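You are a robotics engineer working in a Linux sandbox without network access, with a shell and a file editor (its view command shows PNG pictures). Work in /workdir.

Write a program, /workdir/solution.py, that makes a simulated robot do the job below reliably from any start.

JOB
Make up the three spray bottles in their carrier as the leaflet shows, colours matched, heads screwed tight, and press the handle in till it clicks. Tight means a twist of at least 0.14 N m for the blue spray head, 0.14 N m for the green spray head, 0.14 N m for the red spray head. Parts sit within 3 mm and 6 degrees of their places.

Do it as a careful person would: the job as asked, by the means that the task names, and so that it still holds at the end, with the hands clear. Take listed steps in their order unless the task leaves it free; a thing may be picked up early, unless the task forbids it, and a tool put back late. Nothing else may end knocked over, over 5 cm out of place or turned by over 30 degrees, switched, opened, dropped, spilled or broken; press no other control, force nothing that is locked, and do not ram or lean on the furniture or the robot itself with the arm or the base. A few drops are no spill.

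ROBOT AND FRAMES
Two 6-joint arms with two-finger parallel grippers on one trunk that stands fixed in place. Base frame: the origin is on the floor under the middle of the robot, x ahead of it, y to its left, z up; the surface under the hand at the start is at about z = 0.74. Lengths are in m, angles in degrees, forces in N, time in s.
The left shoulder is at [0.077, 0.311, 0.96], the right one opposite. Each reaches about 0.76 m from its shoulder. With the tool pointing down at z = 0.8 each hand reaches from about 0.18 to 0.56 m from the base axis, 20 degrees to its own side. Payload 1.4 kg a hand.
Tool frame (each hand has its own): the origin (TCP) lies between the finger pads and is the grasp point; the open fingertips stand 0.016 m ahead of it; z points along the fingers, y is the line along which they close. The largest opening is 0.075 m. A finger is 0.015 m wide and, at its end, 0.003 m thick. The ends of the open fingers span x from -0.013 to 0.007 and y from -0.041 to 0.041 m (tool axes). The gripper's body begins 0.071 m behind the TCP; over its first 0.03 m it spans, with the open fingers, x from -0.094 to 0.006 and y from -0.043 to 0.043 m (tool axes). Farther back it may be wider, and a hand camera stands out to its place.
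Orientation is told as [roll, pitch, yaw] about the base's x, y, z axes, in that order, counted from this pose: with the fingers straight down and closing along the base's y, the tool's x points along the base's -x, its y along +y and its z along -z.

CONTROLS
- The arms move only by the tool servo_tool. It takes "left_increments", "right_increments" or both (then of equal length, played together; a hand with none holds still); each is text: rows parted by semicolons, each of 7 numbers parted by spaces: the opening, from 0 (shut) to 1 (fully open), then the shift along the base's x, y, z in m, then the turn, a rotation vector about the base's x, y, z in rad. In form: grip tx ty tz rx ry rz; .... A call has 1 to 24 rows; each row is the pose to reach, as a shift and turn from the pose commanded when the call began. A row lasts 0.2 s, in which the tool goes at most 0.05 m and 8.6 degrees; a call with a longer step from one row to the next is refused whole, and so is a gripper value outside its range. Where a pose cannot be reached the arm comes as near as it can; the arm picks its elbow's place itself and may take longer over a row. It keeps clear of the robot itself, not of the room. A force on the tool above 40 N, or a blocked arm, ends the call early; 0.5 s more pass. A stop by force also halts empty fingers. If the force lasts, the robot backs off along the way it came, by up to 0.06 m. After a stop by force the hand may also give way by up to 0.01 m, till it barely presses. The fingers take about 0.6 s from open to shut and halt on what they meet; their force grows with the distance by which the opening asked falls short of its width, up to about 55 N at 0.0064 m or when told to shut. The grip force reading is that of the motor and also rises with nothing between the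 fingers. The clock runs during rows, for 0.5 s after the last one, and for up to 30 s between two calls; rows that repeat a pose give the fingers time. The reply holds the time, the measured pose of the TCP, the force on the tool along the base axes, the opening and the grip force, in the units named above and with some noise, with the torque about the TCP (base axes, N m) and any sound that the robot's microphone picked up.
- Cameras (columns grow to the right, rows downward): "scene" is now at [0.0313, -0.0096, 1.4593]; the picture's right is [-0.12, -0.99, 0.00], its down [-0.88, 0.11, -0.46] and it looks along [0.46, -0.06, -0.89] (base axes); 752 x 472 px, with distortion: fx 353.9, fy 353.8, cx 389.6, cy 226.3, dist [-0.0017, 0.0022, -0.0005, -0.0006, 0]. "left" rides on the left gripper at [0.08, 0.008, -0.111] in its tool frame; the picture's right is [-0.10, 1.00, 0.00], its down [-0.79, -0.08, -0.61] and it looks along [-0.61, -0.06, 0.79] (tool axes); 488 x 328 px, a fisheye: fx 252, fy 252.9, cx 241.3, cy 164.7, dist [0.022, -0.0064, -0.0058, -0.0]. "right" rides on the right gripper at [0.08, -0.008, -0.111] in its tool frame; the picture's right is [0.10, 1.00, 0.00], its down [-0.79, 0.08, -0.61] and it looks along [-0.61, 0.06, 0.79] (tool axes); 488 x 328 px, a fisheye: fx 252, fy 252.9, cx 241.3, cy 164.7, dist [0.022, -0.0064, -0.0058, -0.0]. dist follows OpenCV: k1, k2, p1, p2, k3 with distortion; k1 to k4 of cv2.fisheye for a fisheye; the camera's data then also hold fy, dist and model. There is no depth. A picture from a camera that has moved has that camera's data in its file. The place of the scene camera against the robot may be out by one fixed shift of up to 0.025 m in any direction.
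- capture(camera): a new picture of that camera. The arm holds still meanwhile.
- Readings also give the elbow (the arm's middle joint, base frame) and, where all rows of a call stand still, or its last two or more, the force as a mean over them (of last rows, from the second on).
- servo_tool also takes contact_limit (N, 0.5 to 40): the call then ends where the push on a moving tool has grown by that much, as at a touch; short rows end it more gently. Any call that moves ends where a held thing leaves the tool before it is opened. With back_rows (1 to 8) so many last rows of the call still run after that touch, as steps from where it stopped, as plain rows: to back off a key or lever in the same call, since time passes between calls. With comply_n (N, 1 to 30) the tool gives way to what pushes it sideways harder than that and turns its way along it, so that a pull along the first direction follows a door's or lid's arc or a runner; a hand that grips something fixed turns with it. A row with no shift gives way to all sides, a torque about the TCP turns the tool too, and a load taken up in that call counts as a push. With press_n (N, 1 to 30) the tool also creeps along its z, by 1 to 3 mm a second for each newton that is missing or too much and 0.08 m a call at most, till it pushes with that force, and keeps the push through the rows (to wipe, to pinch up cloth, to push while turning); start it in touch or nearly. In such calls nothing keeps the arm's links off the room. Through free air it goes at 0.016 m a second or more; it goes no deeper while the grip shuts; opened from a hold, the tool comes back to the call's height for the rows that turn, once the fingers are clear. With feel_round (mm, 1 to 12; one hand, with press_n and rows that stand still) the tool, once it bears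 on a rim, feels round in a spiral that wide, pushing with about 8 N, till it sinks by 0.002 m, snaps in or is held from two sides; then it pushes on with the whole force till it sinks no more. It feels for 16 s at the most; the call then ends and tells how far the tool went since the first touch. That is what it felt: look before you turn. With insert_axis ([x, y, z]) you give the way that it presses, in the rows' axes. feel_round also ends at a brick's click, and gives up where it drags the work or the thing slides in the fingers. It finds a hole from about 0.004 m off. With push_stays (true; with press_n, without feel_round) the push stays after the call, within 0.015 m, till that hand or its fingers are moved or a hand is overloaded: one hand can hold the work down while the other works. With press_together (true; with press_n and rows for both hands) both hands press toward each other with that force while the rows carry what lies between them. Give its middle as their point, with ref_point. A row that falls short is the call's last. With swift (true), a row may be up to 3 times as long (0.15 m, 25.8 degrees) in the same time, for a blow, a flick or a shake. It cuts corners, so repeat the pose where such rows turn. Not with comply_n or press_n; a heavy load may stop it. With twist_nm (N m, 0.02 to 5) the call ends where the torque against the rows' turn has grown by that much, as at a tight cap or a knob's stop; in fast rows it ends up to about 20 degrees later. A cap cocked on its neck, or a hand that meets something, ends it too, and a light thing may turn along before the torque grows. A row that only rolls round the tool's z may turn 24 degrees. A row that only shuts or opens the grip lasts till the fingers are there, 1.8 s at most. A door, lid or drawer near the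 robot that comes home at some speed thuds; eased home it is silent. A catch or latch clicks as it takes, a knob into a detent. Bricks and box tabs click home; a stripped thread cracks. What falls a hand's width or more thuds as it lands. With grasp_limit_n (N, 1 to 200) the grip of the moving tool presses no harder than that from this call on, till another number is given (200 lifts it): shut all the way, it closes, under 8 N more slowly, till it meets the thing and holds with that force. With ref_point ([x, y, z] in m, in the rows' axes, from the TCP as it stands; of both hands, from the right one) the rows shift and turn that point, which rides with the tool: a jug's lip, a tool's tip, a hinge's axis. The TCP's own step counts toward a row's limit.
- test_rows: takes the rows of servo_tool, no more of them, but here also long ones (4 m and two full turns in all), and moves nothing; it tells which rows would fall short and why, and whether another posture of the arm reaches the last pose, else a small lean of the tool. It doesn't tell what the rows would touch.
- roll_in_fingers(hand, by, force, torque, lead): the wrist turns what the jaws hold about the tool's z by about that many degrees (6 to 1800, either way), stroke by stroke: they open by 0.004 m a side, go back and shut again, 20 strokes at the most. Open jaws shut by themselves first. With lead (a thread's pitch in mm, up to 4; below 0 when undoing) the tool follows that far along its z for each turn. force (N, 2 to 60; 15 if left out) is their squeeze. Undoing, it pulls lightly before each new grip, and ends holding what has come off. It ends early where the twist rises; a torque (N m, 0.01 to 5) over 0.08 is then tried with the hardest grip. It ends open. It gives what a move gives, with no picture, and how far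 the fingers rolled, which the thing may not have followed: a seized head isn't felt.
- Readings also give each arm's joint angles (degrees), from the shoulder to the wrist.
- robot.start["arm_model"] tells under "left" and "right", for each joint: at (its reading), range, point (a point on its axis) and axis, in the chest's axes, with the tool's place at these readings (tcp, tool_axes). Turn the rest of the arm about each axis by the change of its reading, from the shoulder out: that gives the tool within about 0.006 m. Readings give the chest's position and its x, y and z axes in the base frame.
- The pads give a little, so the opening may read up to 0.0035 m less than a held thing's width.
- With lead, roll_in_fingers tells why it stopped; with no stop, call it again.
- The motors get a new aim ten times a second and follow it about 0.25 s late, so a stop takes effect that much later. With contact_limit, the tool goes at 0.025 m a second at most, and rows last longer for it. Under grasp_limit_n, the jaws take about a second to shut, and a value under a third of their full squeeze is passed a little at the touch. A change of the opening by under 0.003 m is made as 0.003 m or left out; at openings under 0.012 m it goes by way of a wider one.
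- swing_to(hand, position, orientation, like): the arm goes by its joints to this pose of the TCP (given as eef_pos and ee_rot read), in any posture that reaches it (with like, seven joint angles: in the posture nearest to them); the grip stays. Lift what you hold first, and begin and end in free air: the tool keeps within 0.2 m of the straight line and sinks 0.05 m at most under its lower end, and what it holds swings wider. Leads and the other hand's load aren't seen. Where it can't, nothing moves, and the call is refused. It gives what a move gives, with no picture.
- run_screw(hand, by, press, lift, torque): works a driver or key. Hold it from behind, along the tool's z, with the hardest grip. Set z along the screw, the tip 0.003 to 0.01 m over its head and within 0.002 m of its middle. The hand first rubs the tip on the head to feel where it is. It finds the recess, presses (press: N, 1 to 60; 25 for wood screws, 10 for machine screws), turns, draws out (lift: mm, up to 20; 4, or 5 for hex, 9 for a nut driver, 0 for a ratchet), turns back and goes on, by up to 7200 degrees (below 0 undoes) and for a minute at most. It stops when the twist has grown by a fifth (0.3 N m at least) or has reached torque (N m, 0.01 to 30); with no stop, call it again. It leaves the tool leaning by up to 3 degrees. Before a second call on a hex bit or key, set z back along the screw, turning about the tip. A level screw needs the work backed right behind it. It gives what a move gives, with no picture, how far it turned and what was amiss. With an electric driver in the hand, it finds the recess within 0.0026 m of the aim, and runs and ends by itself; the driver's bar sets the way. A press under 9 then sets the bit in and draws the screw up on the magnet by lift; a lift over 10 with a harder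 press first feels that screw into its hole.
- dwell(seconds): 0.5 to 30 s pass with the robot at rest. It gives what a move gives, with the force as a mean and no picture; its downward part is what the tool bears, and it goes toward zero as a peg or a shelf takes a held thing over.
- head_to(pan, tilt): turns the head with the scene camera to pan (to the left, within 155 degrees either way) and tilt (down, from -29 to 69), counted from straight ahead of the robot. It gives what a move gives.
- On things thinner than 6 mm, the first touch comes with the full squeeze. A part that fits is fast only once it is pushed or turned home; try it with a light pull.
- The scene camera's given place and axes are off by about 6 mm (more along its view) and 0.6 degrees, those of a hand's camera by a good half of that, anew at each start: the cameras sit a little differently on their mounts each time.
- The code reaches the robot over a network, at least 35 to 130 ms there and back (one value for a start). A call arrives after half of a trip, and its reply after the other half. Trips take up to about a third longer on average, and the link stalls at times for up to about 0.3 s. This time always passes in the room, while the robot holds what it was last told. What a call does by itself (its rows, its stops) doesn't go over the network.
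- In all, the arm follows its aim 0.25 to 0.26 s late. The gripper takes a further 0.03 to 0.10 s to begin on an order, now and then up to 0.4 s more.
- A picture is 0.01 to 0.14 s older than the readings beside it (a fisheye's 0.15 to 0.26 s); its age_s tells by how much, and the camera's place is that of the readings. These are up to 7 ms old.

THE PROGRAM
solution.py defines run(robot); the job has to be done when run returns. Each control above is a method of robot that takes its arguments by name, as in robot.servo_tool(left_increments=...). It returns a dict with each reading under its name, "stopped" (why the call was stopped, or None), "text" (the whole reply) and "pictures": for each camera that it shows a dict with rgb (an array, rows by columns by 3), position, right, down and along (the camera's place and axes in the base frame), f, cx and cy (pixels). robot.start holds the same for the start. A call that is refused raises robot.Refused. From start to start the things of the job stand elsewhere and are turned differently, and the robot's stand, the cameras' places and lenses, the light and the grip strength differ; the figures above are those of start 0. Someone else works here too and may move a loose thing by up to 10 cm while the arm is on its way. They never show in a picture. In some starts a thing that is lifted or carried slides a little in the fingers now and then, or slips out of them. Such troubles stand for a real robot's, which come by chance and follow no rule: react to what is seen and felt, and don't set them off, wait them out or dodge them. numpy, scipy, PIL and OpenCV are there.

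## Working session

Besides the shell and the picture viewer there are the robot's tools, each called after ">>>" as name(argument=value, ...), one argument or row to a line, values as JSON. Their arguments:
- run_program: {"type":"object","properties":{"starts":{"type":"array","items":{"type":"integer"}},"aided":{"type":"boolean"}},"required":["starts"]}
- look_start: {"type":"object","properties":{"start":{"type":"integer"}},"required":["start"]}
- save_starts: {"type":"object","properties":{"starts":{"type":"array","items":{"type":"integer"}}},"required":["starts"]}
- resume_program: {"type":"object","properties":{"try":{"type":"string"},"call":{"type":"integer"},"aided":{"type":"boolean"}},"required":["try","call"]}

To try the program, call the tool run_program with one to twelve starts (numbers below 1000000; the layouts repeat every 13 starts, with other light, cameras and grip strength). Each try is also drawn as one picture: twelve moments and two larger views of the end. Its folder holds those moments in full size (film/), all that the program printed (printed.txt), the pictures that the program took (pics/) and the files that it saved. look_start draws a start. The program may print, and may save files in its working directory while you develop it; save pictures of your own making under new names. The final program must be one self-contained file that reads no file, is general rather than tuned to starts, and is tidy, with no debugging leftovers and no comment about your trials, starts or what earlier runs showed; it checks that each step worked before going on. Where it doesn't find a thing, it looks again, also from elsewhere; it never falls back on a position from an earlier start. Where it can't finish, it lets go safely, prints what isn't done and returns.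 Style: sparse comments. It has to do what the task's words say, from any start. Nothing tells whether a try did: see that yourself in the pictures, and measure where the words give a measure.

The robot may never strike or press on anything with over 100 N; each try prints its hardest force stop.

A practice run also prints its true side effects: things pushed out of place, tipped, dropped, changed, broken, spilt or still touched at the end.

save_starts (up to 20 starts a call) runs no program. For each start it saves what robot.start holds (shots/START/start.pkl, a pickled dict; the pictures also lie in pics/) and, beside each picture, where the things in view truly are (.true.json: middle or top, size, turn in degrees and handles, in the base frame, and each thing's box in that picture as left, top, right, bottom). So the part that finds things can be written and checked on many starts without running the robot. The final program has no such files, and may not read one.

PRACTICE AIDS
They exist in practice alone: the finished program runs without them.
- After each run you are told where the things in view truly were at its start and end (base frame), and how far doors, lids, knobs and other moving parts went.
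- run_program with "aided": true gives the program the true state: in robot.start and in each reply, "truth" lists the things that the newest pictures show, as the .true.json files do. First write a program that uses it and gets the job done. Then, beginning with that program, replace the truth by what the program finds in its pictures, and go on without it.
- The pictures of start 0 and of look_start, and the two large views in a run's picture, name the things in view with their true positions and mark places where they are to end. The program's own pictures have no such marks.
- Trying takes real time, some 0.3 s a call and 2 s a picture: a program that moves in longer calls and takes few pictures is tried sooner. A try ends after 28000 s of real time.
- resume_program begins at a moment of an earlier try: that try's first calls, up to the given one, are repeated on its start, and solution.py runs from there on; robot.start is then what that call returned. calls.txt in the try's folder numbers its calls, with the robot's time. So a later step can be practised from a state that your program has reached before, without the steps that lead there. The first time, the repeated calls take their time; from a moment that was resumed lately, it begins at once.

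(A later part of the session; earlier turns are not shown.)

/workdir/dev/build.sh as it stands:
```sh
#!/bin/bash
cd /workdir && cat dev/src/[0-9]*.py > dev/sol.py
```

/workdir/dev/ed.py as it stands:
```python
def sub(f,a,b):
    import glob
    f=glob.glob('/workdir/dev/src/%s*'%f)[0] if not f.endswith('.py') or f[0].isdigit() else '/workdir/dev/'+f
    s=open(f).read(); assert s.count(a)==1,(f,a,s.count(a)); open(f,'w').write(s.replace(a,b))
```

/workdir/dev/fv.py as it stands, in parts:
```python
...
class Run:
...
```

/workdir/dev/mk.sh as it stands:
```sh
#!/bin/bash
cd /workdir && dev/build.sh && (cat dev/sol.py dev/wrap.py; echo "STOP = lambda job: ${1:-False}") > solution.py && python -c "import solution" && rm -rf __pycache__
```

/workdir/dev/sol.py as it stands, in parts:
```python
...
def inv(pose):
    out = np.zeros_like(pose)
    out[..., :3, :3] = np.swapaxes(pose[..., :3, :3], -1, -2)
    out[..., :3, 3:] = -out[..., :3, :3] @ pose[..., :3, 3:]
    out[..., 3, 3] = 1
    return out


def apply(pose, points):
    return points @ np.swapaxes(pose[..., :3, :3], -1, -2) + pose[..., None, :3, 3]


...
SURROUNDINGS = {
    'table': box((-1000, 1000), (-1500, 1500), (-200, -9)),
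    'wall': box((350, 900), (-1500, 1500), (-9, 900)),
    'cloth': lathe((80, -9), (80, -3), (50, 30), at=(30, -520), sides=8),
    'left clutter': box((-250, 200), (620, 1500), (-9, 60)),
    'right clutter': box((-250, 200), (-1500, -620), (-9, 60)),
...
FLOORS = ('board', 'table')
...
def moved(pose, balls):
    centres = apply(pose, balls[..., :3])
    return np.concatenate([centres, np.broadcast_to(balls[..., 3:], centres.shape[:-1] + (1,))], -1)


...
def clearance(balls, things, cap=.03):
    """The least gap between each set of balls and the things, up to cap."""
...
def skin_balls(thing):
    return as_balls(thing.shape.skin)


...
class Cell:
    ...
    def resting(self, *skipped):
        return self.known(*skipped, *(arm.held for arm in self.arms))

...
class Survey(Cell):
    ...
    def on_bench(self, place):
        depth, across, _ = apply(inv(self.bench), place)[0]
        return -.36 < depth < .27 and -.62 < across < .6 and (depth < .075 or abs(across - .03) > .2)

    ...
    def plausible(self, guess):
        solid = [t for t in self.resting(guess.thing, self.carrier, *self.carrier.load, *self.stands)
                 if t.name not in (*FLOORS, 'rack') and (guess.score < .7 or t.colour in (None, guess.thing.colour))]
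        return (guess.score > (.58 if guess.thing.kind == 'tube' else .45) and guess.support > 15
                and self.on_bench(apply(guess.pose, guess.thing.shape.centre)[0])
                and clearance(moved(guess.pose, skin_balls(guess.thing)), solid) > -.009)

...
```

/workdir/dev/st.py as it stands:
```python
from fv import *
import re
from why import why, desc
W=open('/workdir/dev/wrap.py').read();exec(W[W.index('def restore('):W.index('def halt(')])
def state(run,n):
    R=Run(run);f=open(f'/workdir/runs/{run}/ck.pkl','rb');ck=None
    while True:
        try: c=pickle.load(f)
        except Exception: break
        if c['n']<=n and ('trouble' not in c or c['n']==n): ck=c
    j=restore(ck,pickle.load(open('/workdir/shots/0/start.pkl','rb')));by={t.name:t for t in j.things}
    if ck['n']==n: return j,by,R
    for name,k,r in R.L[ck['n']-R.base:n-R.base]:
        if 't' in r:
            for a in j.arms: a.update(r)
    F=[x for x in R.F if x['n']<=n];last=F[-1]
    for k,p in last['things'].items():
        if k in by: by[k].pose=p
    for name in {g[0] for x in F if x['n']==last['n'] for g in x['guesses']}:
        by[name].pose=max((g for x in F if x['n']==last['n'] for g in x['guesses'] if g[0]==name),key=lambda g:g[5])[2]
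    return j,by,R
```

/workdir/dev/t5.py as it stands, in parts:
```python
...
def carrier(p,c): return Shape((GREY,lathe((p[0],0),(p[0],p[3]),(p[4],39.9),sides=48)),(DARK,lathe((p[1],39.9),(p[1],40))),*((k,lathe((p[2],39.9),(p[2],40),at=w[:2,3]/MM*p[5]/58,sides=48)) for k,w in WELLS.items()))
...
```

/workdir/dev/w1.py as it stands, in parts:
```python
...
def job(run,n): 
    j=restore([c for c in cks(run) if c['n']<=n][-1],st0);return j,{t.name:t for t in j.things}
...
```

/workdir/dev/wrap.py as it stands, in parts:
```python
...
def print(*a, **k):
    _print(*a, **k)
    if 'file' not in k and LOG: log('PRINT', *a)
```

View /workdir/runs/055_start139/film.png

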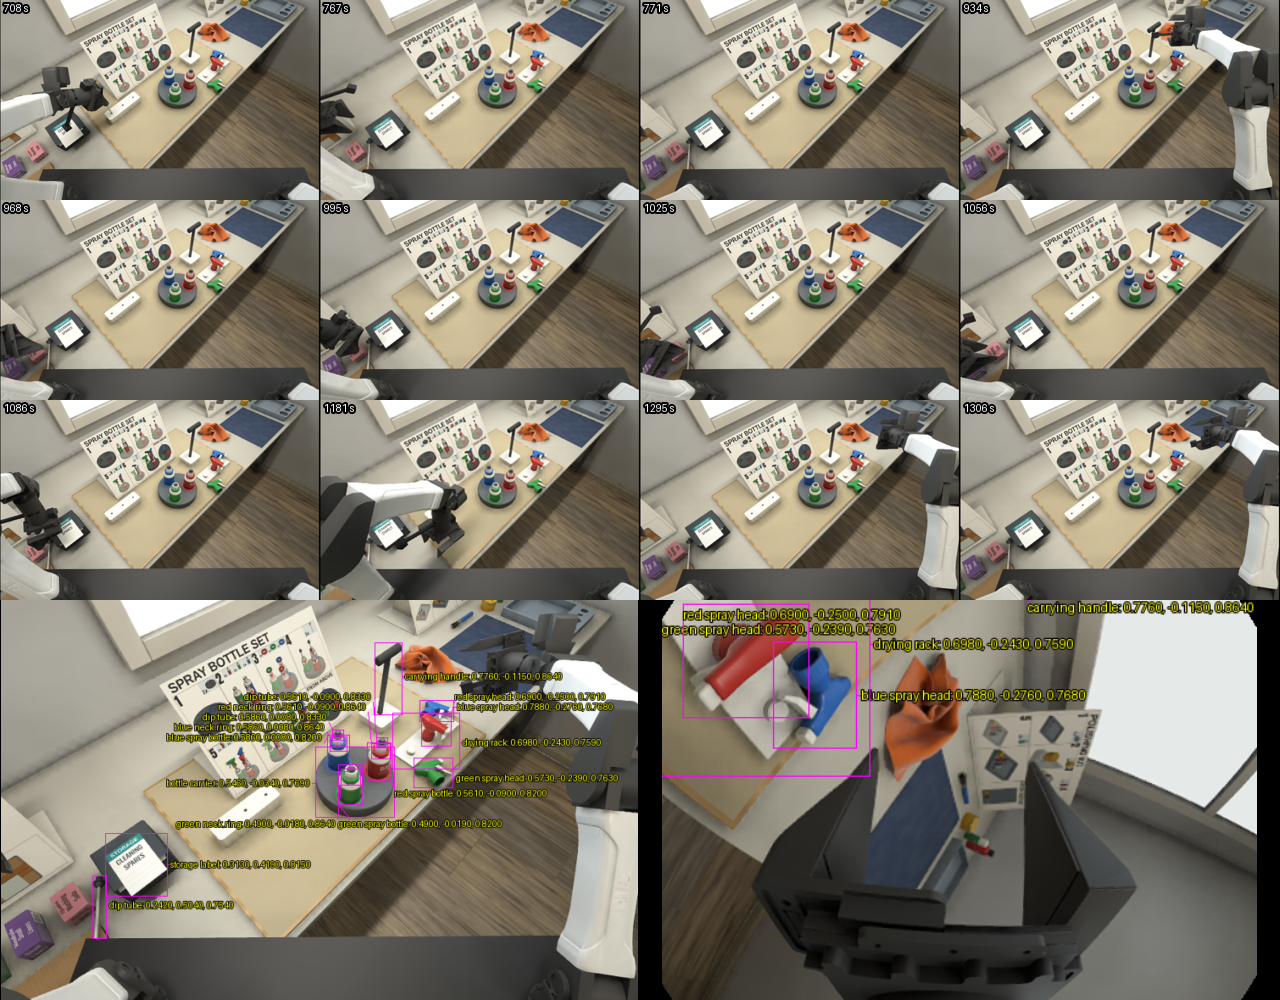

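```bash
cd /workdir/runs; sed -n 1,200p 055_start139/log.txt | cut -c1-170 | grep -n "" | sed -n '/^[0-9]*: 37[4-9]\|^[0-9]*: 380/p' | head -50; cat ../dev/fv.py ../dev/w1.py
```

```text
40: 374  747.2    look L [ 1.  6. 21.]
41: 376  751.2    look L [-6. -8. 20.]
42: 376  751.2     fit sight dip tube 3 -0.02/12 [-2.4  6.6 -0.4  1.8 -0.9 -0.6]
43: 376  751.2     fit sight dip tube 3 0.10/17 [ 8.6 -8.7  1.9 -0.9  0.6 -0. ]
44: 376  751.2     fit sight dip tube 3 -0.02/11 [-1.9  7.  -2.   2.3 -1.  -1.5]
45: 376  751.2     fit sight dip tube 3 0.32/48 [-8.  -0.4 -2.7 -1.8  1.1  0.9]
46: 376  751.2     fit sight dip tube 3 0.32/48 [-7.5 -0.8 -2.7 -2.   0.8  0.8]
47: 376  751.2     fit sight dip tube 3 0.32/47 [-5.2 -0.  -3.6 -0.4  0.   0.3]
48: 376  751.2     fit sight dip tube 3 0.00/0 [0. 0. 0. 0. 0. 0.]
49: 376  751.2     fit sight dip tube 3 0.00/0 [0. 0. 0. 0. 0. 0.]
50: 376  751.2     fit sight dip tube 3 0.00/0 [0. 0. 0. 0. 0. 0.]
51: 376  751.2     fit sight dip tube 3 0.21/46 [  2.5 -14.4  -2.7  -1.2   1.2   0.2]
52: 376  751.2     fit sight dip tube 3 0.19/46 [-1.8 -9.7 -1.5  2.   2.2 -0.4]
53: 376  751.2     fit sight dip tube 3 0.05/22 [ 6.8 -5.4  2.2 -1.3  0.9  0.3]
54: 376  751.2     fit sight dip tube 3 0.26/50 [-10.   14.7   0.4  -0.2  -4.6   0.1]
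55: 376  751.2     fit sight dip tube 3 0.11/58 [ 7.3  0.8 -5.8  0.6  0.5  0.9]
56: 376  751.2     fit sight dip tube 3 0.10/57 [ 7.   0.7 -5.7  0.4  0.5  1. ]
57: 376  751.2     fit sight dip tube 3 0.00/0 [0. 0. 0. 0. 0. 0.]
58: 376  751.2     fit sight dip tube 3 0.00/0 [0. 0. 0. 0. 0. 0.]
59: 376  751.2     fit sight dip tube 3 0.00/0 [0. 0. 0. 0. 0. 0.]
60: 376  751.2     fit sight dip tube 3 0.00/6 [0. 0. 0. 0. 0. 0.]
61: 376  751.2     fit sight dip tube 3 0.00/6 [0. 0. 0. 0. 0. 0.]
62: 376  751.2     fit sight dip tube 3 0.00/7 [-8.6  3.3 -2.2  0.1 -0.6 -0. ]
63: 376  751.2     fit sight dip tube 3 0.25/29 [ 2.7 -2.3  1.3  2.9 -0.9  0.3]
64: 376  751.2     fit sight dip tube 3 0.25/29 [ 2.7 -2.3  1.3  2.9 -0.9  0.3]
65: 376  751.2     fit sight dip tube 3 0.23/23 [ 6.9 -1.1  1.5  1.   0.3  0.4]
66: 376  751.2     fit sight dip tube 3 0.00/0 [0. 0. 0. 0. 0. 0.]
67: 376  751.2     fit sight dip tube 3 0.00/0 [0. 0. 0. 0. 0. 0.]
68: 376  751.2     fit sight dip tube 3 0.00/0 [0. 0. 0. 0. 0. 0.]
69: 376  751.2     fit sight dip tube 3 0.00/0 [0. 0. 0. 0. 0. 0.]
70: 376  751.2     fit sight dip tube 3 0.00/0 [0. 0. 0. 0. 0. 0.]
71: 376  751.2     fit sight dip tube 3 0.00/0 [0. 0. 0. 0. 0. 0.]
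72: 376  751.2    sight 0.73/162 at [241.  500.4 756.6] lean 92
73: 378  757.4   look L [-8. -3. 21.]
74: 380  762.2   look L [11. -7. 26.]
75: 380  762.2    fit sight dip tube 3 0.87/149 [-2.8 -0.8  0.1 -0.9  0.3 -0.3]
76: 380  762.2    fit sight dip tube 3 0.87/149 [-2.8 -0.8  0.1 -0.9  0.3 -0.3]
77: 380  762.2    fit sight dip tube 3 0.87/149 [-2.8 -0.8  0.1 -0.9  0.3 -0.3]
78: 380  762.2   sight None
79: 380  762.2  PRINT Trying again: the dip tube 3 is not where it was.
80: 380  762.2  ===== recover
81: 380  762.2  recover
from dv import *
import sol
class Run:
    def __init__(s,run):
        s.st,s.L=calls(run);f=open(f'/workdir/runs/{run}/fits.pkl','rb');s.F=[]
        while True:
            try: s.F.append(pickle.load(f))
            except Exception: break
        try: s.base=pickle.load(open(f'/workdir/runs/{run}/ck.pkl','rb'))['n'] if s.st.get('t',1)!=0 else 0
        except Exception: s.base=0
    def picture(s,n):
        name,k,r=s.L[n-1-s.base];return pic(r['pictures'][k['camera']])
    def truth(s,n): return {t['name'].replace('spray ','').replace('neck ','').replace('bottle carrier','carrier').replace('carrying ',''):t for t in s.L[n-1-s.base][2].get('truth') or []}
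    def load(s,f):
        class R: start=pickle.load(open('/workdir/shots/0/start.pkl','rb'))
        global J
        if 'J' not in globals(): J=Job(R)
        by={t.name:t for t in J.things};by['bench']=Thing('bench','fixture',BENCH)
        for t in J.things: t.pose=f['things'].get(t.name)
        for c,t in J.bottles.items(): t.shape=BS[c,t.name in f['tubed']]
        views=[View(s.picture(n),p,no,b) for n,p,no,b in f['views']]
        G=[]
        for n,start,pose,sigma,anchor,score in f['guesses']:
            g=Guess(by[n],start,sigma,anchor);g.pose=pose;g.score=score;G.append(g)
        return G,views,J.known()
    def refit(s,f):
        G,V,T=s.load(f)
        for g in G: g.pose=g.start
        return fit(G,V,T,*f['args'][0],**f['args'][1]),V,T
def overlay(G,V,T,zoom=3,crop=480):
    others=[(t.shape,t.pose) for t in T if all(t is not g.thing for g in G)];out=[]
    for v in V:
        im=draw(v,[(g.thing.shape,g.pose) for g in G],others,zoom);c=v.pixels(apply(G[0].pose,G[0].thing.shape.centre))[0]*zoom
        c=np.clip(c,crop/2,np.array(im.shape[1::-1])-crop/2)
        out.append(cv2.getRectSubPix(im,(crop,crop),tuple(map(float,c))))
    return out
BS={(c,k):bottle_shape(c,k) for c in COLOURS for k in (False,True)}
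if __name__=='__main__':
    R=Run(sys.argv[1]);ims=[];lab=[];zoom=float(os.environ.get('Z',2)) if (os:=__import__('os')) else 2
    for a in sys.argv[2:]:
        n,_,k=a.partition(':');c=[f for f in R.F if f['n']==int(n)]
        f=c[int(k)] if k else max([x for x in c if x['guesses'][0][0]==c[0]['guesses'][0][0]],key=lambda f:f['guesses'][0][5])
        o=overlay(*R.load(f),zoom=zoom,crop=400);ims+=o;lab+=['%s %s %.2f'%(a,f['who'],f['guesses'][0][5])]*len(o)
    montage(ims,min(4,len(ims)),labels=lab)
from st import *
def cks(run):
    f=open(f'/workdir/runs/{run}/ck.pkl','rb');C=[]
    while True:
        try: C.append(pickle.load(f))
        except Exception: return C
st0=pickle.load(open('/workdir/shots/0/start.pkl','rb'))
def job(run,n): 
    j=restore([c for c in cks(run) if c['n']<=n][-1],st0);return j,{t.name:t for t in j.things}
if __name__=='__main__':
  np.set_printoptions(precision=3,suppress=True,linewidth=200)
  for run,n in (('042_start48',712),('042_start48',750),('036_start9',762)):
    j,by=job(run,n);a=j.arms[1];t=by['blue head'];base=a.base+a.errors[6:9]
    print(run,n,'err',a.errors[:9],'centre',t.centre,'r',norm((t.centre-base)[:2]))
    for nm,p in dict(collar=(0,0,8),tail=(-28,0,58),nozzle=(50,0,56),trig=(41,0,4),waist=(0,0,35)).items():
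        w=apply(t.pose,np.array(p)*MM)[0];print('  ',nm,w,'r %.3f'%norm((w-base)[:2]))
  floors=split_floors(j.known())[0]
  for z in (.753,.76,.77,.78,.79):
    best=[]
    for r in np.arange(.68,.78,.002):
        yaw,tilt,roll=grid((-20,-10,0,10,20),range(30,91,3),range(-120,121,10))
        p=base*[1,1,0]+[r*math.cos(.05),r*math.sin(.05),z]
        T=shift(*p)@rz(3+yaw)@ry(-tilt)@DOWN@rz(roll)@shift(z=-.016)
        q=a.solve(T);ok=np.flatnonzero(a.freedom(q)>2.5)
        if len(ok): ok=ok[clearance(a.balls(q[ok],0),floors)>.001]
        if len(ok): best=(r,yaw[ok[0]],tilt[ok[0]],roll[ok[0]],q[ok[0]].round())
    print(z,best)
```

```bash
cd /workdir/dev; cat src/40_vision.py
```

```text
# ---------------------------------------------------------------- vision

LIGHT, YELLOW = 3, 4
CHANNELS = np.array([[1, -.5, -.5], [-.5, 1, -.5], [-.5, -.5, 1], [.3, .4, .3], [.7, .3, -1]], np.float32)
HAND_VIEW_NOISE, OTHER_VIEW_NOISE, SCENE_VIEW_NOISE = spread(.5, .12), spread(1.8, .25), spread(2.5, .3)


def contrast(inside, outside):
    """The channel that tells two shades apart, and its sign (0 if it may go either way)."""
    if inside in COLOURS or outside in COLOURS:
        return (inside, 1) if inside in COLOURS else (outside, -1)
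    if min(inside, outside) <= GREY:
        return LIGHT, -1 if inside < outside else 1
    if BEIGE in (inside, outside):
        return YELLOW, 1 if inside == BEIGE else -1
    return LIGHT, 0


CONTRAST = np.array([[contrast(a, b) for b in range(8)] for a in range(8)])


class View:
    """A picture, the pose of its camera, and what of the robot stands in it."""

    def __init__(self, picture, pose, noise, balls):
        self.picture, self.pose, self.noise = picture, pose, noise
        self.rgb = np.ascontiguousarray(picture['rgb'])
        self.height, self.width = self.rgb.shape[:2]
        self.focal = np.array([picture['f'], picture.get('fy', picture['f'])])
        self.middle = np.array([picture['cx'], picture['cy']])
        self.fisheye = picture.get('model') == 'fisheye'
        self.dist = np.array(picture.get('dist', np.zeros(5)), float)
        self.level = max(40.0, np.percentile(self.rgb[::8, ::8, 1], 80))
        self.soft = self.soft_masks()
        self.robot = np.full((self.height, self.width), 9, np.float32)
        local = apply(inv(pose), balls[:, :3])
        depth = norm(local)
        pixels = self.project(local)
        for i in np.argsort(-depth):
            if local[i, 2] > balls[i, 3] * .8 and depth[i] > .045 and abs(pixels[i]).max() < 3000:
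                radius = self.focal[0] * (balls[i, 3] + .002) / (depth[i] if self.fisheye else local[i, 2])
                cv2.circle(self.robot, tuple(map(int, pixels[i].round())), int(radius * 1.1 + 1), float(depth[i]), -1)

    def soft_masks(self):
        """Per channel, a picture in which a clear step of that channel is one of 100."""
        image = cv2.GaussianBlur(self.rgb.astype(np.float32), (0, 0), .6)
        bright = image[::6, ::6].reshape(-1, 3)
        bright = bright[(bright.min(1) > .6 * bright.max(1)) & (bright[:, 1] > .6 * self.level)]
        if len(bright) > 50:
            image *= (np.median(bright / bright[:, 1:2], 0) / [1.04, 1, .93]) ** -.7
        r, g, b = cv2.split(image + .06 * self.level)
        masks = [np.clip(((r - g - abs(g - b)) / r - .17) / .17, 0, 1),
                 np.clip(((g - np.maximum(r, b)) / g - .08) / .13, 0, 1),
                 np.clip(((b - np.maximum(r, g)) / b - .11) / .15, 0, 1),
                 np.log((r + g + b) / 3 / self.level) / .35,
                 np.clip((r - b) / r, -.05, .32) / .1]
        return (np.stack(masks) * 100).astype(np.int16)

    def project(self, local):
        k = self.dist
        if self.fisheye:
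            radius = np.hypot(local[:, 0], local[:, 1]) + 1e-12
            angle = np.arctan2(radius, local[:, 2])
            s = np.minimum(angle, 1.3) ** 2
            flat = local[:, :2] * (angle * (1 + s * (k[0] + s * (k[1] + s * (k[2] + s * k[3])))) / radius)[:, None]
        else:
            flat = local[:, :2] / np.maximum(local[:, 2:], 1e-3)
            s = np.minimum((flat * flat).sum(1), 3)[:, None]
            flat = flat * (1 + s * (k[0] + s * (k[1] + s * k[4])) + 2 * (flat @ k[[3, 2]])[:, None]) + s * k[[3, 2]]
        return flat * self.focal + self.middle

    def pixels(self, points):
        return self.project(apply(inv(self.pose), points))

    def ray(self, pixel):
        flat = (pixel - self.middle) / self.focal
        for _ in range(4):
            angle = norm(flat) + 1e-12
            local = np.r_[flat * math.sin(angle) / angle, math.cos(angle)] if self.fisheye else np.r_[flat, 1]
            flat = flat + (pixel - self.project(local[None])[0]) / self.focal
        return self.pose[:3, :3] @ unit(local)

    def shows(self, pixels, depth, border=3):
        inside = ((pixels > border) & (pixels < [self.width - border - 1, self.height - border - 1])).all(1)
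        u, v = np.where(inside[:, None], pixels, 0).round().astype(int).T
        return inside & (self.robot[v, u] > depth + .004)


def first_hits(eye, rays, scene):
    """Where each ray first meets one of the (shape, pose) pairs, and the shade there."""
    reach, shade = np.full(len(rays), np.inf), np.full(len(rays), UNKNOWN)
    ways = unit(rays)
    for shape, pose in scene:
        to_centre = pose[:3, :3] @ shape.centre + pose[:3, 3] - eye
        near = np.flatnonzero(to_centre @ to_centre - np.maximum(ways @ to_centre, 0) ** 2 < shape.radius ** 2)
        if len(near):
            hit, tone = shape.cast((eye - pose[:3, 3]) @ pose[:3, :3], rays[near] @ pose[:3, :3])
            shade[near] = np.where(hit < reach[near], tone, shade[near])
            reach[near] = np.minimum(hit, reach[near])
    return reach, shade


class Outline:
    """Samples along the edges that a posed shape should show in a view."""

    def __init__(self, view, shape, pose, others, camera=None):
        camera = view.pose if camera is None else camera
        eye = camera[:3, 3]
        sight = shape.points - (eye - pose[:3, 3]) @ pose[:3, :3]
        on = np.flatnonzero((shape.face_a * sight).sum(1) * (shape.face_b * sight).sum(1) < 0)
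        out = np.cross(shape.along[on], unit(sight[on]))
        length = norm(out)
        out = unit(out) * np.sign((out * (shape.face_a[on] + shape.face_b[on])).sum(1))[:, None] @ pose[:3, :3].T
        points, shade = apply(pose, shape.points[on]), shape.edge_shades[on]
        depth = norm(points - eye)
        rays = points + out * .0008 - eye
        reach, behind = first_hits(eye, rays, [(shape, pose)])
        own = np.flatnonzero(((reach - 1) * depth > -.002) & (behind != shade))
        points, out, shade, depth, length = points[own], out[own], shade[own], depth[own], length[own]
        other_reach, other = first_hits(eye, rays[own], others)
        behind = np.where(other_reach < reach[own], other, behind[own])
        to_camera = inv(camera)
        pixels = view.project(apply(to_camera, points))
        step = (view.project(apply(to_camera, points + out * MM)) - pixels) / MM
        scale = norm(step) + 1e-9
        weight = np.minimum(length * scale / 2, 1.5) * np.where(shade == WHITE, .5, 1)
        leeway = np.where((other <= BLUE) | (other == WHITE), .0025, .008)
        seen = view.shows(pixels, depth) & ((1 - other_reach) * depth < leeway) & (behind != shade)
        self.total = weight.sum() + 1e-9
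        self.points, self.out, self.pixels, self.scale = points[seen], out[seen], pixels[seen], scale[seen]
        self.normal, self.weight = step[seen] / self.scale[:, None], weight[seen]
        self.channel, self.sign = CONTRAST[shade[seen], behind[seen]].T
        self.view, self.share = view, self.weight.sum() / self.total
        self.trust = self.share / (.25 + .75 * self.share)

    def match(self, radius=0.0):
        """How well the edges stand in the picture (0 to 1) at the best pixel shift within radius (m)."""
        if len(self.weight) < 6:
            return 0.0, np.zeros(2)
        view, scale = self.view, np.median(self.scale)
        pitch = max(1.0, radius * scale / 11)
        span = np.arange(-int(radius * scale / pitch), int(radius * scale / pitch) + 1) * pitch
        shifts = np.stack(np.meshgrid(span, span), -1).reshape(-1, 2).round()
        shifts = shifts[norm(shifts) <= radius * scale + 1]
        some = slice(None, None, 1 + len(self.weight) // 90 if radius else 1)
        gap = self.normal[some] * max(1.5, .0015 * scale, pitch * .8)
        offsets = (shifts @ [1, view.width]).astype(int)[:, None] + self.channel[some] * view.width * view.height
        sides = (((self.pixels[some] + side * gap).round() @ [1, view.width]).astype(int) for side in (-1, 1))
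        inner, outer = (view.soft.take(side + offsets, mode='clip') for side in sides)
        step = np.where(self.sign[some] == 0, 2 * abs(inner - outer), self.sign[some] * (inner - outer))
        scores = np.clip(step / 100, -.5, 1) @ self.weight[some] / self.weight[some].sum()
        best = np.argmax(scores - .02 * norm(shifts) / (radius * scale + 1))
        return scores[best] * self.trust, shifts[best]

    def search(self, window, offset):
        """Distance (px) along each normal to the edge in the picture, and how clear that edge is (0 to 1)."""
        span = np.arange(-window - 1, window + 1.01, .5)
        where = ((self.pixels + offset)[:, None] + self.normal[:, None] * span[:, None]).astype(np.float32)
        colours = cv2.remap(self.view.rgb, where, None, cv2.INTER_LINEAR, borderMode=cv2.BORDER_REPLICATE)
        profile = (colours @ CHANNELS[self.channel][:, :, None])[..., 0]
        drop = profile[:, :-2] - profile[:, 2:]
        drop = np.where(self.sign[:, None] == 0, abs(drop), drop * self.sign[:, None]) / self.view.level
        rows = np.arange(len(drop))
        peak = 1 + (drop[:, 1:-1] * (1 - .5 * (span[2:-2] / window) ** 2)).argmax(1)
        height = drop[rows, peak]
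        around = np.clip(peak[:, None] + np.arange(-3, 4), 0, drop.shape[1] - 1)
        mass = np.maximum(drop[rows[:, None], around] - .5 * height[:, None], 0) + 1e-9
        distance = (span[1:-1][around] * mass).sum(1) / mass.sum(1)
        return distance + self.normal @ offset, np.clip((height - .012) / .06, 0, 1)


class Guess:
    """A pose with its uncertainty, stated in the axes of an anchor frame."""

    def __init__(self, thing, pose, sigma, anchor=None):
        self.thing, self.start, self.sigma = thing, pose, sigma
        self.anchor = shift(*pose[:3, 3]) if anchor is None else anchor
        self.pose, self.covariance = pose, np.diag(sigma ** 2)
        self.score = self.agreement = self.support = 0.0

    @property
    def borne_out(self):
        """Whether what shows of the thing, be it little, stands in the pictures."""
        return self.agreement > .3 and self.support > 12

    @property
    def evidence(self):
        return (self.score - .2) * self.support ** .5


def lever(outline, frame):
    out = outline.out @ frame[:3, :3]
    return np.c_[out, np.cross(apply(inv(frame), outline.points), out)] * outline.scale[:, None]


def fit(guesses, views, things, radius=0.0, windows=(5, 4, 3, 2.5, 2, 2)):
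    """Moves the guesses till their outlines lie on the edges in the views; radius (m) is for a first coarse shift."""
    fixed = [(t.shape, t.pose) for t in things if t.pose is not None and all(t is not g.thing for g in guesses)]
    sigma = np.concatenate([g.sigma for g in guesses] + [np.r_[view.noise, .25] for view in views])
    state = np.zeros(len(sigma))

    def outlines():
        for i, j in product(range(len(guesses)), range(len(views))):
            first = 6 * len(guesses) + 7 * j
            camera = views[j].pose @ pose_of(state[first:first + 6])
            others = fixed + [(g.thing.shape, g.pose) for g in guesses if g is not guesses[i]]
            outline = Outline(views[j], guesses[i].thing.shape, guesses[i].pose, others, camera)
            if len(outline.weight) > 5:
                yield guesses[i], outline, camera, np.r_[6 * i:6 * i + 6, first:first + 7]

    normal = np.diag(sigma ** -2.0)
    for count, window in enumerate(windows):
        blocks = []
        for guess, outline, camera, index in outlines():
            offset = outline.match(radius)[1] if radius and not count else np.zeros(2)
            distance, clear = outline.search(window, offset)
            frame = guess.pose @ inv(guess.start) @ guess.anchor
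            jacobian = np.c_[lever(outline, frame), -lever(outline, camera), np.ones(len(clear))]
            blocks.append((index, jacobian, distance - state[index[-1]], clear * outline.weight, offset.any()))
        step = np.zeros(len(sigma))
        for rounds, tolerance in enumerate((window, window / 2.5, window / 4)):
            normal, gradient = np.diag(sigma ** -2.0), -state / sigma ** 2
            for index, jacobian, distance, weight, shifted in blocks:
                miss = (distance - jacobian @ step[index]) * (rounds > 0 or not shifted)
                weighted = jacobian.T * (weight / (1 + (miss / tolerance) ** 2) ** 2 / (.35 * window) ** 2)
                normal[np.ix_(index, index)] += weighted @ jacobian
                gradient[index] += weighted @ distance
            step = np.linalg.solve(normal, gradient)
        state += step
        for i, guess in enumerate(guesses):
            guess.pose = guess.anchor @ pose_of(state[6 * i:6 * i + 6]) @ inv(guess.anchor) @ guess.start
    covariance = np.linalg.inv(normal)
    for i, guess in enumerate(guesses):
        guess.covariance = covariance[6 * i:6 * i + 6, 6 * i:6 * i + 6]
        guess.score = guess.agreement = guess.support = 0.0
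    for guess, outline, _, _ in outlines():
        score, weight = outline.match()[0], outline.weight.sum()
        guess.support += weight
        guess.score += (score - guess.score) * weight / guess.support
        guess.agreement += (score / outline.trust - guess.agreement) * weight / guess.support
    return guesses


def covered(view, things):
    """A mask of where these things stand in a view."""
    mask = np.zeros((view.height, view.width), np.uint8)
    for thing in things:
        local = apply(inv(view.pose) @ thing.pose, thing.shape.points)
        local = local[local[:, 2] > .3 * norm(local)]
        if len(local):
            cv2.fillConvexPoly(mask, cv2.convexHull(view.project(local).round().astype(np.int32)), 1)
    return cv2.dilate(mask, np.ones((5, 5), np.uint8)) > 0


def blobs(view, colour, known=()):
    """Middle, radius and area (px) of each patch of a colour, and of what is left of it beside the known things."""
    mask = cv2.morphologyEx((view.soft[colour] > 50).astype(np.uint8), cv2.MORPH_CLOSE, np.ones((3, 3), np.uint8))
    rest, found = mask * ~covered(view, [t for t in known if colour in t.shape.shades]), {}
    for picture in (mask, rest):
        _, _, stats, middles = cv2.connectedComponentsWithStats(picture)
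        for stat, middle in zip(stats[1:], middles[1:]):
            found[tuple(stat)] = middle, max(stat[2:4]) / 2, stat[4]
    return [blob for blob in found.values() if blob[2] >= 10]


def on_level(view, pixel, height):
    ray, eye = view.ray(pixel), view.pose[:3, 3]
    return eye + ray * (height - eye[2]) / min(ray[2], -.02)


YAWS = rz(np.arange(0, 360, 15))
# For each coloured kind: resting poses over the board, and the leeway in them.
RESTS = {'ring': ([np.eye(4)], spread((20, 20, 3), (9, 9, 1))),
         'bottle': ([np.eye(4), *(shift(z=.022) @ YAWS @ ry(90))], spread((20, 20, 4), (1.5, 1.5, 10))),
         'head': ([*(shift(z=.008) @ YAWS), *(shift(z=.019) @ YAWS @ rx(97)), *(shift(z=.019) @ YAWS @ rx(-97))],
                  spread((20, 20, 5), (8, 8, 12)))}
# For each coloured kind: the height of the middle of its coloured patch, and that patch's radius.
PATCHES = {'ring': (.0055, .02), 'bottle': (.048, .036), 'head': (.036, .036)}
# For each kind of rod: the length of its stem, whether that is light, and points in its dark end.
RODS = {'tube': (.112, True, box((0,), (0,), (118, 123, 128, 134)) * MM),
        'handle': (.2, False, box(range(-36, 37, 12), (0,), (210,)) * MM)}


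def patches(thing, view, others, allowed):
    """The pixel of each patch that may be a part, and how far off its middle that may be."""
    eye, wanted = view.pose[:3, 3], PATCHES[thing.kind][1]
    for pixel, size, area in blobs(view, thing.colour, others):
        place = on_level(view, pixel, BOARD_TOP + .02)
        metres = norm(place - eye) / view.focal[0]
        if allowed(place) and 6e-5 < area * metres ** 2 < .02:
            yield pixel, .012 + abs(size * metres - wanted)


def detect(thing, view, things, allowed):
    """Guesses, best first, of where a loose part rests on the board in a view."""
    rests, sigma = RESTS[thing.kind]
    others, guesses = [t for t in things if t is not thing], []
    scene = [(t.shape, t.pose) for t in others]
    for pixel, radius in patches(thing, view, others, allowed):
        found = []
        for rest in rests:
            spot = (rest @ shift(z=PATCHES[thing.kind][0]))[:3, 3]
            pose = shift(*(on_level(view, pixel, BOARD_TOP + spot[2]) - spot)) @ rest
            score, offset = Outline(view, thing.shape, pose, scene).match(radius)
            place = on_level(view, pixel + offset, BOARD_TOP + spot[2])
            if score > .15 and allowed(place):
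                guess = Guess(thing, shift(*(place - spot)) @ rest, sigma, shift(*place))
                found.append((score + .15 * (rest is rests[0]), guess))
        guesses += [fit([guess], [view], things)[0] for _, guess in sorted(found, key=lambda item: -item[0])[:3]]
    return sorted(guesses, key=lambda guess: -guess.evidence)


def detect_leaning(thing, views, things, allowed):
    """Rough poses of a part that may lean on anything, from where the rays to its patch meet in two views."""
    others, meetings, found = [t for t in things if t is not thing], [], []
    scene, (height, radius) = [(t.shape, t.pose) for t in others], PATCHES[thing.kind]
    eyes = np.array([view.pose[:3, 3] for view in views])
    sights = [[(view.ray(pixel), size / view.focal[0]) for pixel, size, _ in blobs(view, thing.colour, others)]
              for view in views]
    for pair in product(*sights):
        rays, sizes = map(np.array, zip(*pair))
        depths = np.linalg.lstsq(rays.T * [1, -1], eyes[1] - eyes[0], rcond=None)[0]
        ends = eyes + rays * depths[:, None]
        gap, misfit = norm(ends[0] - ends[1]), abs(sizes * depths / radius - 1).max()
        if gap < .007 + radius / 4 and misfit < .8 and -.02 < ends[0, 2] - BOARD_TOP < .2 and allowed(ends[0]):
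            meetings.append((gap / radius + misfit, shift(*ends.mean(0))))
    for _, place in sorted(meetings, key=lambda meeting: meeting[0])[:3]:
        turns = Rotation.from_quat(RANDOM.normal(size=(700, 4))).as_rotvec()
        poses = np.array([place @ pose_of(np.r_[0, 0, 0, vector]) for vector in turns])
        for scatter in (12, 6, 3, 0):
            tried = poses @ shift(z=-height)
            tried = tried[apply(tried, thing.shape.skin)[..., 2].min(1) > BOARD_TOP - .025]
            scores = [sum(Outline(view, thing.shape, pose, scene).match(min(.02, radius / 2))[0] for view in views)
                      for pose in tried]
            best = tried[np.argsort(scores)[::-1][:6]]
            nudges = [pose_of(np.r_[0, 0, 0, RANDOM.normal(size=3) * scatter * DEG * (i > 1)]) @ rz(180 * i)
                      for i in range(18)]
            poses = (best[:, None] @ shift(z=height) @ np.array(nudges)).reshape(-1, 4, 4)
        found += list(best[:4])
    return found


def streak_gauge(views, place, light, things):
    """A function that rates points (0 to 1) by whether all views show a thin light, or dark, thing there."""
    maps = []
    for view in views:
        step = (.007 if light else .016) * view.focal[0] / norm(place - view.pose[:3, 3])
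        tone = view.rgb.min(2) if light else view.rgb.max(2)
        tone = cv2.GaussianBlur(tone + np.float32(.1 * view.level), (0, 0), .5 + step / 12)
        tone = np.log(tone) * (1 if light else -1)
        offsets = (step * rz(np.arange(0, 180, 15))[:, :2, 0]).round().astype(int)
        sides = np.min([np.maximum(np.roll(tone, offset, (0, 1)), np.roll(tone, -offset, (0, 1)))
                        for offset in offsets], 0)
        streak = np.clip((tone - sides - (.04 if light else .15)) / (.16 if light else .3), 0, 1)
        streak = np.where(covered(view, things), np.minimum(streak, .3), streak)
        if not light:
            dark = (view.soft[LIGHT] < -90) & (view.soft[:LIGHT].max(0) < 60) & (view.soft[YELLOW] < 150)
            streak = dark * (.5 + .5 * streak)
        maps.append(cv2.GaussianBlur(streak if view.fisheye else cv2.dilate(streak, None), (0, 0), .5 + step / 8))

    def gauge(points):
        flat, total = points.reshape(-1, 3), 1
        for view, streak in zip(views, maps):
            pixels = view.pixels(flat)
            seen = view.shows(pixels, norm(flat - view.pose[:3, 3]))
            u, v = np.where(seen[:, None], pixels, 0).round().astype(int).T
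            total = total * (.08 + np.where(seen, streak[v, u], .3))
        return total.reshape(points.shape[:-1]) ** (1.5 / len(views))

    return gauge


def detect_rod(thing, views, things, place):
    """Rough poses, best first, of a tube or the handle that rests anyhow within 0.2 m of a place."""
    length, light, dark_end = RODS[thing.kind]
    solid = split_floors([t for t in things if t is not thing])[1]
    small, top = [t for t in solid if t.shape.radius < .3], .12 if len(views) > 1 else .02
    stem, end = (streak_gauge(views, place, shade, small) for shade in (light, False))
    seeds = np.r_[place[:2], BOARD_TOP] + RANDOM.uniform([-.2, -.2, -.01], [.2, .2, top], (500000, 3))
    seeds = seeds[cheapest(-stem(seeds), 12000)]
    seeds = seeds[clearance(as_balls(seeds[:, None]), solid, .004) > .002][:3000]
    a, b = seeds[RANDOM.integers(len(seeds), size=(2, 150000))]
    pairs = np.flatnonzero((abs(norm(b - a) / length - .6) < .35) & (abs(unit(b - a)[:, 2]) < .9))[:25000]
    middles, ways = (a + b)[pairs] / 2, unit(b - a)[pairs]
    along = np.linspace(.03, .97, 14)[:, None] * length
    scores, found = stem(middles[:, None] + ways[:, None] * (along - length / 2)).mean(1), []
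    offset, roll = grid(np.arange(-1.1, .1, .04) * length, range(0, 1 if light else 180, 12))
    bones = np.r_[along * [0, 0, 1], dark_end]
    for _ in range(10 if len(pairs) else 0):
        middle, way = middles[scores.argmax()], ways[scores.argmax()]
        scores[(norm(np.cross(middles - middle, way)) < .01) & (abs(ways @ way) > .98)] = 0
        for axis in (way, -way):
            poses = shift(*middle) @ rz(bearing(axis)) @ ry(math.acos(axis[2]) / DEG) @ shift(z=offset) @ rz(roll)
            points = apply(poses, bones)
            total = stem(points[:, :len(along)]).mean(1) + .5 * end(points[:, len(along):]).mean(1)
            total -= .3 * stem(apply(poses, box((0,), (0,), (-.02, -.01)))).mean(1)
            total[abs(points[..., 2].min(1) - BOARD_TOP - .01) > .05] = 0
            total[clearance(as_balls(points), solid, .004) < -.004] = 0
            found.append((total.max(), poses[total.argmax()]))
    return [pose for score, pose in sorted(found, key=lambda item: -item[0])[:10] if score > .1]


def polish(thing, poses, views, things):
    """Fits rough poses of a part, and then poses scattered round the best ones. Returns the guesses, best first."""
    guesses, middle = [], shift(*thing.shape.centre)
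    for _ in range(4):
        for pose in poses:
            guess = Guess(thing, pose, spread(15, 10), pose @ middle)
            guesses += fit([guess], views, things, .012, (10, 7, 5, 4, 3, 2, 2))
        guesses.sort(key=lambda guess: -guess.evidence)
        nudges = [middle @ pose_of(RANDOM.normal(size=6) * spread((4, 4, 12), (6, 6, 25))) @ inv(middle)
                  for _ in range(12)]
        poses = [guess.pose @ nudge for guess, nudge in zip(guesses[:3] * 4, nudges)]
    return guesses


def right_way_round(guess, views, things):
    """Of a guess at a bottle and the same one end for end, the one whose faint white ends show better."""
    scene = [(t.shape, t.pose) for t in things if t is not guess.thing]

    def ends_shown(guess):
        shown = total = 1e-9
        for view in views:
            outline = Outline(view, guess.thing.shape, guess.pose, scene)
            weight = outline.weight * (abs(apply(inv(guess.pose), outline.points)[:, 2] - .0513) > .0435)
            if weight.any():
                distance, clear = outline.search(3, np.zeros(2))
                shown += weight @ (np.minimum(1, 3 * clear) * np.exp(-(distance / 1.3) ** 2))
                total += weight.sum()
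        return shown / (total + 1)

    twin = Guess(guess.thing, guess.pose @ shift(z=.1026) @ rx(180), spread(4, 4), guess.pose @ shift(z=.0513))
    return max(guess, fit([twin], views, things, .008)[0], key=ends_shown)


def detect_carrier(carrier, view, things):
    """The carrier, found by its three coloured rims."""
    eye, top = view.pose[:3, 3], BOARD_TOP + .04
    rims = []
    for colour in COLOURS:
        places = [(on_level(view, pixel, top), size) for pixel, size, _ in blobs(view, colour)]
        rims.append([place[:2] for place, size in places if .016 < size * norm(place - eye) / view.focal[0] < .07])
    model = np.array([complex(*WELLS[colour][:2, 3]) for colour in COLOURS])
    found = []
    for a, b in ((0, 1), (1, 2), (2, 0)):
        for first, second in product(rims[a], rims[b]):
            turned = complex(*(second - first)) / (model[b] - model[a])
            if abs(abs(turned) - 1) < .3:
                middle = complex(*(first + second)) / 2 - turned * (model[a] + model[b]) / 2
                scaled = eye + (np.array([middle.real, middle.imag, top]) - eye) / abs(turned) ** .5
                pose = shift(*scaled) @ rz(np.angle(turned, deg=True)) @ shift(z=-.04)
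                found.append((Outline(view, CARRIER, pose, []).match(.012)[0], pose))
    found.sort(key=lambda item: -item[0])
    guesses = [fit([Guess(carrier, pose, spread(30, (5, 5, 10)), pose)], [view], things, .012, (9, 7, 5, 4, 3, 2, 2))[0]
               for _, pose in found[:2]]
    return max(guesses, key=lambda guess: guess.score, default=None)


def detect_bench(view, carrier):
    """The bench's frame, found by the outlines of its board and stands."""
    bench, found = Thing('bench', 'fixture', BENCH), []
    for yaw in range(-60, 61, 3):
        pose = shift(*carrier.pose[:2, 3], BOARD_TOP) @ rz(yaw) @ shift(.11)
        score, offset = Outline(view, BENCH, pose, [(CARRIER, carrier.pose)]).match(.11)
        place = on_level(view, view.pixels(pose[None, :3, 3])[0] + offset, BOARD_TOP)
        found.append((score, Guess(bench, shift(*place) @ rz(yaw), spread((30, 30, 2), (.3, .3, 5)))))
    found.sort(key=lambda item: -item[0])
    guesses = [fit([guess], [view], [carrier], 0, (12, 10, 8, 6, 4, 3, 2))[0] for _, guess in found[:5]]
    return max(guesses, key=lambda guess: guess.score)


def calibrate(sightings, carrier_pose):
    """Fits the arms' errors and the carrier's pose to (arm, readings, view, guess) sightings of the carrier."""
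    arms = list({arm: None for arm, *_ in sightings})
    data = [(arm, readings + arm.sag(readings), inv(view.pose) @ guess.pose,
             np.linalg.cholesky(np.linalg.inv(guess.covariance + np.diag(spread(.3, .08) ** 2))).T)
            for arm, readings, view, guess in sightings]

    def adopt(x):
        for i, arm in enumerate(arms):
            arm.errors = x[3 + 15 * i:18 + 15 * i] * Arm.ERRORS
        return carrier_pose @ shift(*x[:2] * .02) @ rz(x[2] * 2)

    def misses(x):
        pose = adopt(x)
        return np.array([root @ twist_of(inv(arm.tool(q + arm.errors[:6]) @ arm.mount @ seen) @ pose)
                         for arm, q, seen, root in data])

    x = np.zeros(3 + 15 * len(arms))
    for tolerance in (300, 60, 20, 8, 5, 5):
        miss = misses(x)
        weight = (1 / np.hypot(1, norm(miss) / tolerance)).repeat(6)
        jacobian = np.array([(misses(x + step) - miss).ravel() * 1e3 * weight for step in np.eye(len(x)) * 1e-3])
        x -= np.linalg.solve(jacobian @ jacobian.T + np.eye(len(x)), jacobian @ (miss.ravel() * weight) + x)
    return norm(misses(x)), adopt(x)
```

```bash
cd /workdir/dev; cat src/20_shapes.py | sed -n 75,176p; cat > s4.py <<'E'
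from w1 import *
from fv import Run
R=Run('055_start139');f=[f for f in R.F if f['n']==380][0]
j,by=job('055_start139',379);t=by['dip tube 3'];pose=f['guesses'][0][2]
print(apply(inv(j.bench),apply(pose,np.array([[0,0,0],[0,0,.14]]))), j.on_bench(apply(pose,t.shape.centre)[0]))
for o in j.resting(t):
    c=clearance(moved(pose,skin_balls(t)),[o])
    if c<.015: print(o.name,c)
E
python s4.py
```

```text
        enter[(enter > leave) | (leave < 0)] = np.inf
        return enter.min(0), self.shades[enter.argmin(0)]


def tube_pieces(z=0):
    return [(WHITE, lathe((3, z), (3, z + 112), sides=12)),
            (DARK, lathe((4.8, z + 112), (8.6, z + 117), (9.3, z + 122))),
            (DARK, lathe((12, z + 122), (12, z + 124.4))), (DARK, lathe((6.2, z + 124.4), (6.2, z + 137)))]


def bottle_shape(colour, with_tube=False):
    top = tube_pieces(11)[2:] if with_tube else [(GREY, lathe((10, 132.7), (10, 132.75)))]
    return Shape((WHITE, lathe((25.4, 0), (25.9, 13.4))), (colour, lathe((26, 13.4), (26, 89.2))),
                 (WHITE, lathe((25.9, 89.2), (25.9, 93.5), (21.6, 104.8))),
                 (WHITE, lathe((13, 104.8), (13, 132.7))), *top)


def ring_shape(colour):
    outer, inner = (lathe((radius, 0), (radius, 11)).reshape(2, 24, 3) for radius in (19.9, 14.7))
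    sectors = (np.hstack([outer[:, [i - 2, i - 1, i]], inner[:, [i - 2, i]]]).reshape(-1, 3) for i in range(0, 24, 2))
    return Shape(*((colour, corners) for corners in sectors))


def head_shape(colour):
    """The nozzle points along x; the origin is the middle of the collar's rim."""
    waist = (12, 32.4)
    return Shape((colour, lathe((17.2, 0), (17.2, 16.6), waist)),
                 (colour, np.r_[lathe(waist), slab((-20.9, 47.1, 18.6), (20.6, 47.4, 15.9), (-5, 47, 24.8))]),
                 (colour, loft((-30.8, 52, 65.7, 18.4, 4.1), (-19.6, 45.3, 66.8, 23.5, 4.7), (-3.4, 41.5, 67, 24.6, 9),
                               (40.7, 47.4, 66.4, 17.7, 5.5))),
                 (WHITE, loft((40.7, 47.6, 65.1, 16.8, 3.5), (51.4, 47.6, 65.1, 16.8, 3.5))),
                 (WHITE, slab((20.9, 47, 11.5), (33.4, 47, 11.5), (28.8, 22, 11.5), (35.9, 22, 11.5))),
                 (WHITE, slab((28.8, 22, 11.5), (35.9, 22, 11.5), (40.3, 2, 11.5), (43.3, 4, 11.5))),
                 bore=Shape((colour, lathe((13.7, -30), (13.7, 16), sides=12))))


OTHER_FACE = shift(z=.011) @ rx(180)
TUBE = Shape(*tube_pieces())
HANDLE = Shape((DARK, lathe((7.1, 0), (7.1, 205))),
               (DARK, lathe((9.3, -41.5), (10.8, -39.5), (10.8, 39.5), (9.3, 41.5))[:, ::-1] + [0, 0, 210]))
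WELLS = {colour: rz(angle) @ shift(.058, 0, .005) for colour, angle in ((RED, -30), (GREEN, -150), (BLUE, 90))}
CARRIER = Shape((GREY, lathe((97, 0), (97, 38), (95, 39.9), sides=48)), (DARK, lathe((7.2, 39.9), (7.2, 40))),
                *((colour, lathe((34.6, 39.9), (34.6, 40), at=well[:2, 3] / MM, sides=48))
                  for colour, well in WELLS.items()))

# The bench's frame lies on the middle of its board; x points to the leaflet.
BOARD_TOP = .749
FIXTURES = {
    'board': [(BEIGE, box((-260, 260), (-390, 390), (-9, 0)))],
    'tube stand': [(WHITE, box((-25, 25), (165, 340), (0, 45)))],
    'handle stand': [(WHITE, box((-49, 41), (-265, -175), (0, 30)))],
    'rack': [(WHITE, box((-185, -115), (-365, -145), (0, 8)))]
    + [(WHITE, lathe((10.5, 8), (10.5, 20), at=(-150, y), sides=12)) for y in (-330, -255, -180)],
    'leaflet': [(UNKNOWN, slab((68, 0, 420), (165, 266, 420), (175, 266, 420), (200, 0, 420)) + [0, 30, 0])]}
FEEDER = Shape((DARK, box((-39, 69), (-60, 60), (-9, 66))), (WHITE, box((-66, 25), (-38, 38), (66, 67))), step=6)
BENCH = Shape(*(piece for pieces in FIXTURES.values() for piece in pieces), step=6)
SURROUNDINGS = {
    'table': box((-1000, 1000), (-1500, 1500), (-200, -9)),
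    'wall': box((350, 900), (-1500, 1500), (-9, 900)),
    'cloth': lathe((80, -9), (80, -3), (50, 30), at=(30, -520), sides=8),
    'left clutter': box((-250, 200), (620, 1500), (-9, 60)),
    'right clutter': box((-250, 200), (-1500, -620), (-9, 60)),
    'left leaflet': slab((60, 0, 800), (160, 300, 800), (300, 300, 800), (300, 0, 800)) + [0, 1080, 0],
    'right leaflet': slab((60, 0, 800), (160, 300, 800), (300, 300, 800), (300, 0, 800)) - [0, 1080, 0]}
FLOORS = ('board', 'table')
TUBE_PLACES = [shift(0, y, .005) for y in (.19, .25, .31)]
HANDLE_PLACE = shift(-.005, -.22, .005) @ rz(90)
FEEDER_PLACE = shift(.04, .5)
TRUNK = Shape((UNKNOWN, lathe((50, 700), (50, 1380), sides=8)),
              (UNKNOWN, box((-200, 175), (-400, 400), (700, 903))), step=500)


class Thing:
    def __init__(self, name, kind, shape, colour=None, pose=None):
        self.name, self.kind, self.shape, self.colour, self.pose = name, kind, shape, colour, pose
        self.seat, self.riders = None, []
        self.rested, self.lost = [], []  # the poses from which it was taken, and those at which it was lost
        self.refuted = np.zeros((0, 3))  # places at which a close look did not bear it out
        self.put_off, self.drags = False, 0
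        self.turned, self.stalls, self.tight = 0, 0, False

    @property
    def centre(self):
        return apply(self.pose, self.shape.centre)[0]

    @property
    def load(self):
        """All that rides on it."""
        return [thing for rider in self.riders for thing in (rider, *rider.load)]

    def lose(self):
        while self.riders:
            self.riders[0].lose()
        if self.seat:
            self.seat.riders.remove(self)
        self.lost.append(self.pose)
        self.pose = self.seat = None

    def move(self, pose):
        for rider in self.riders:
            rider.move(pose @ inv(self.pose) @ rider.pose)
        self.pose = pose
[[-0.01   0.631  0.01 ]
 [ 0.115  0.569  0.005]] False
table 0.004606433842331171
left clutter -0.010618639945983888
```

```bash
cd /workdir/dev; cat > e_.py <<'E'
from ed import sub
sub('70', """        solid = [t for t in self.resting(guess.thing, self.carrier, *self.carrier.load, *self.stands)
                 if t.name not in (*FLOORS, 'rack') and (guess.score < .7 or t.colour in (None, guess.thing.colour))]
""", """        certain = guess.score > .8 and guess.support > 100
        soft = (*FLOORS, 'rack', *(SURROUNDINGS if certain else ()))
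        solid = [t for t in self.resting(guess.thing, self.carrier, *self.carrier.load, *self.stands)
                 if t.name not in soft and (guess.score < .7 or t.colour in (None, guess.thing.colour))]
""")
sub('70', "                and self.on_bench(apply(guess.pose, guess.thing.shape.centre)[0])\n",
 "                and (certain or self.on_bench(apply(guess.pose, guess.thing.shape.centre)[0]))\n")
E
python e_.py; ./mk.sh "all(t.seat for t in job.tubes)"; python lint.py | grep -v "unused local"; awk 'length>120' sol.py
```

```text
(no output)
```

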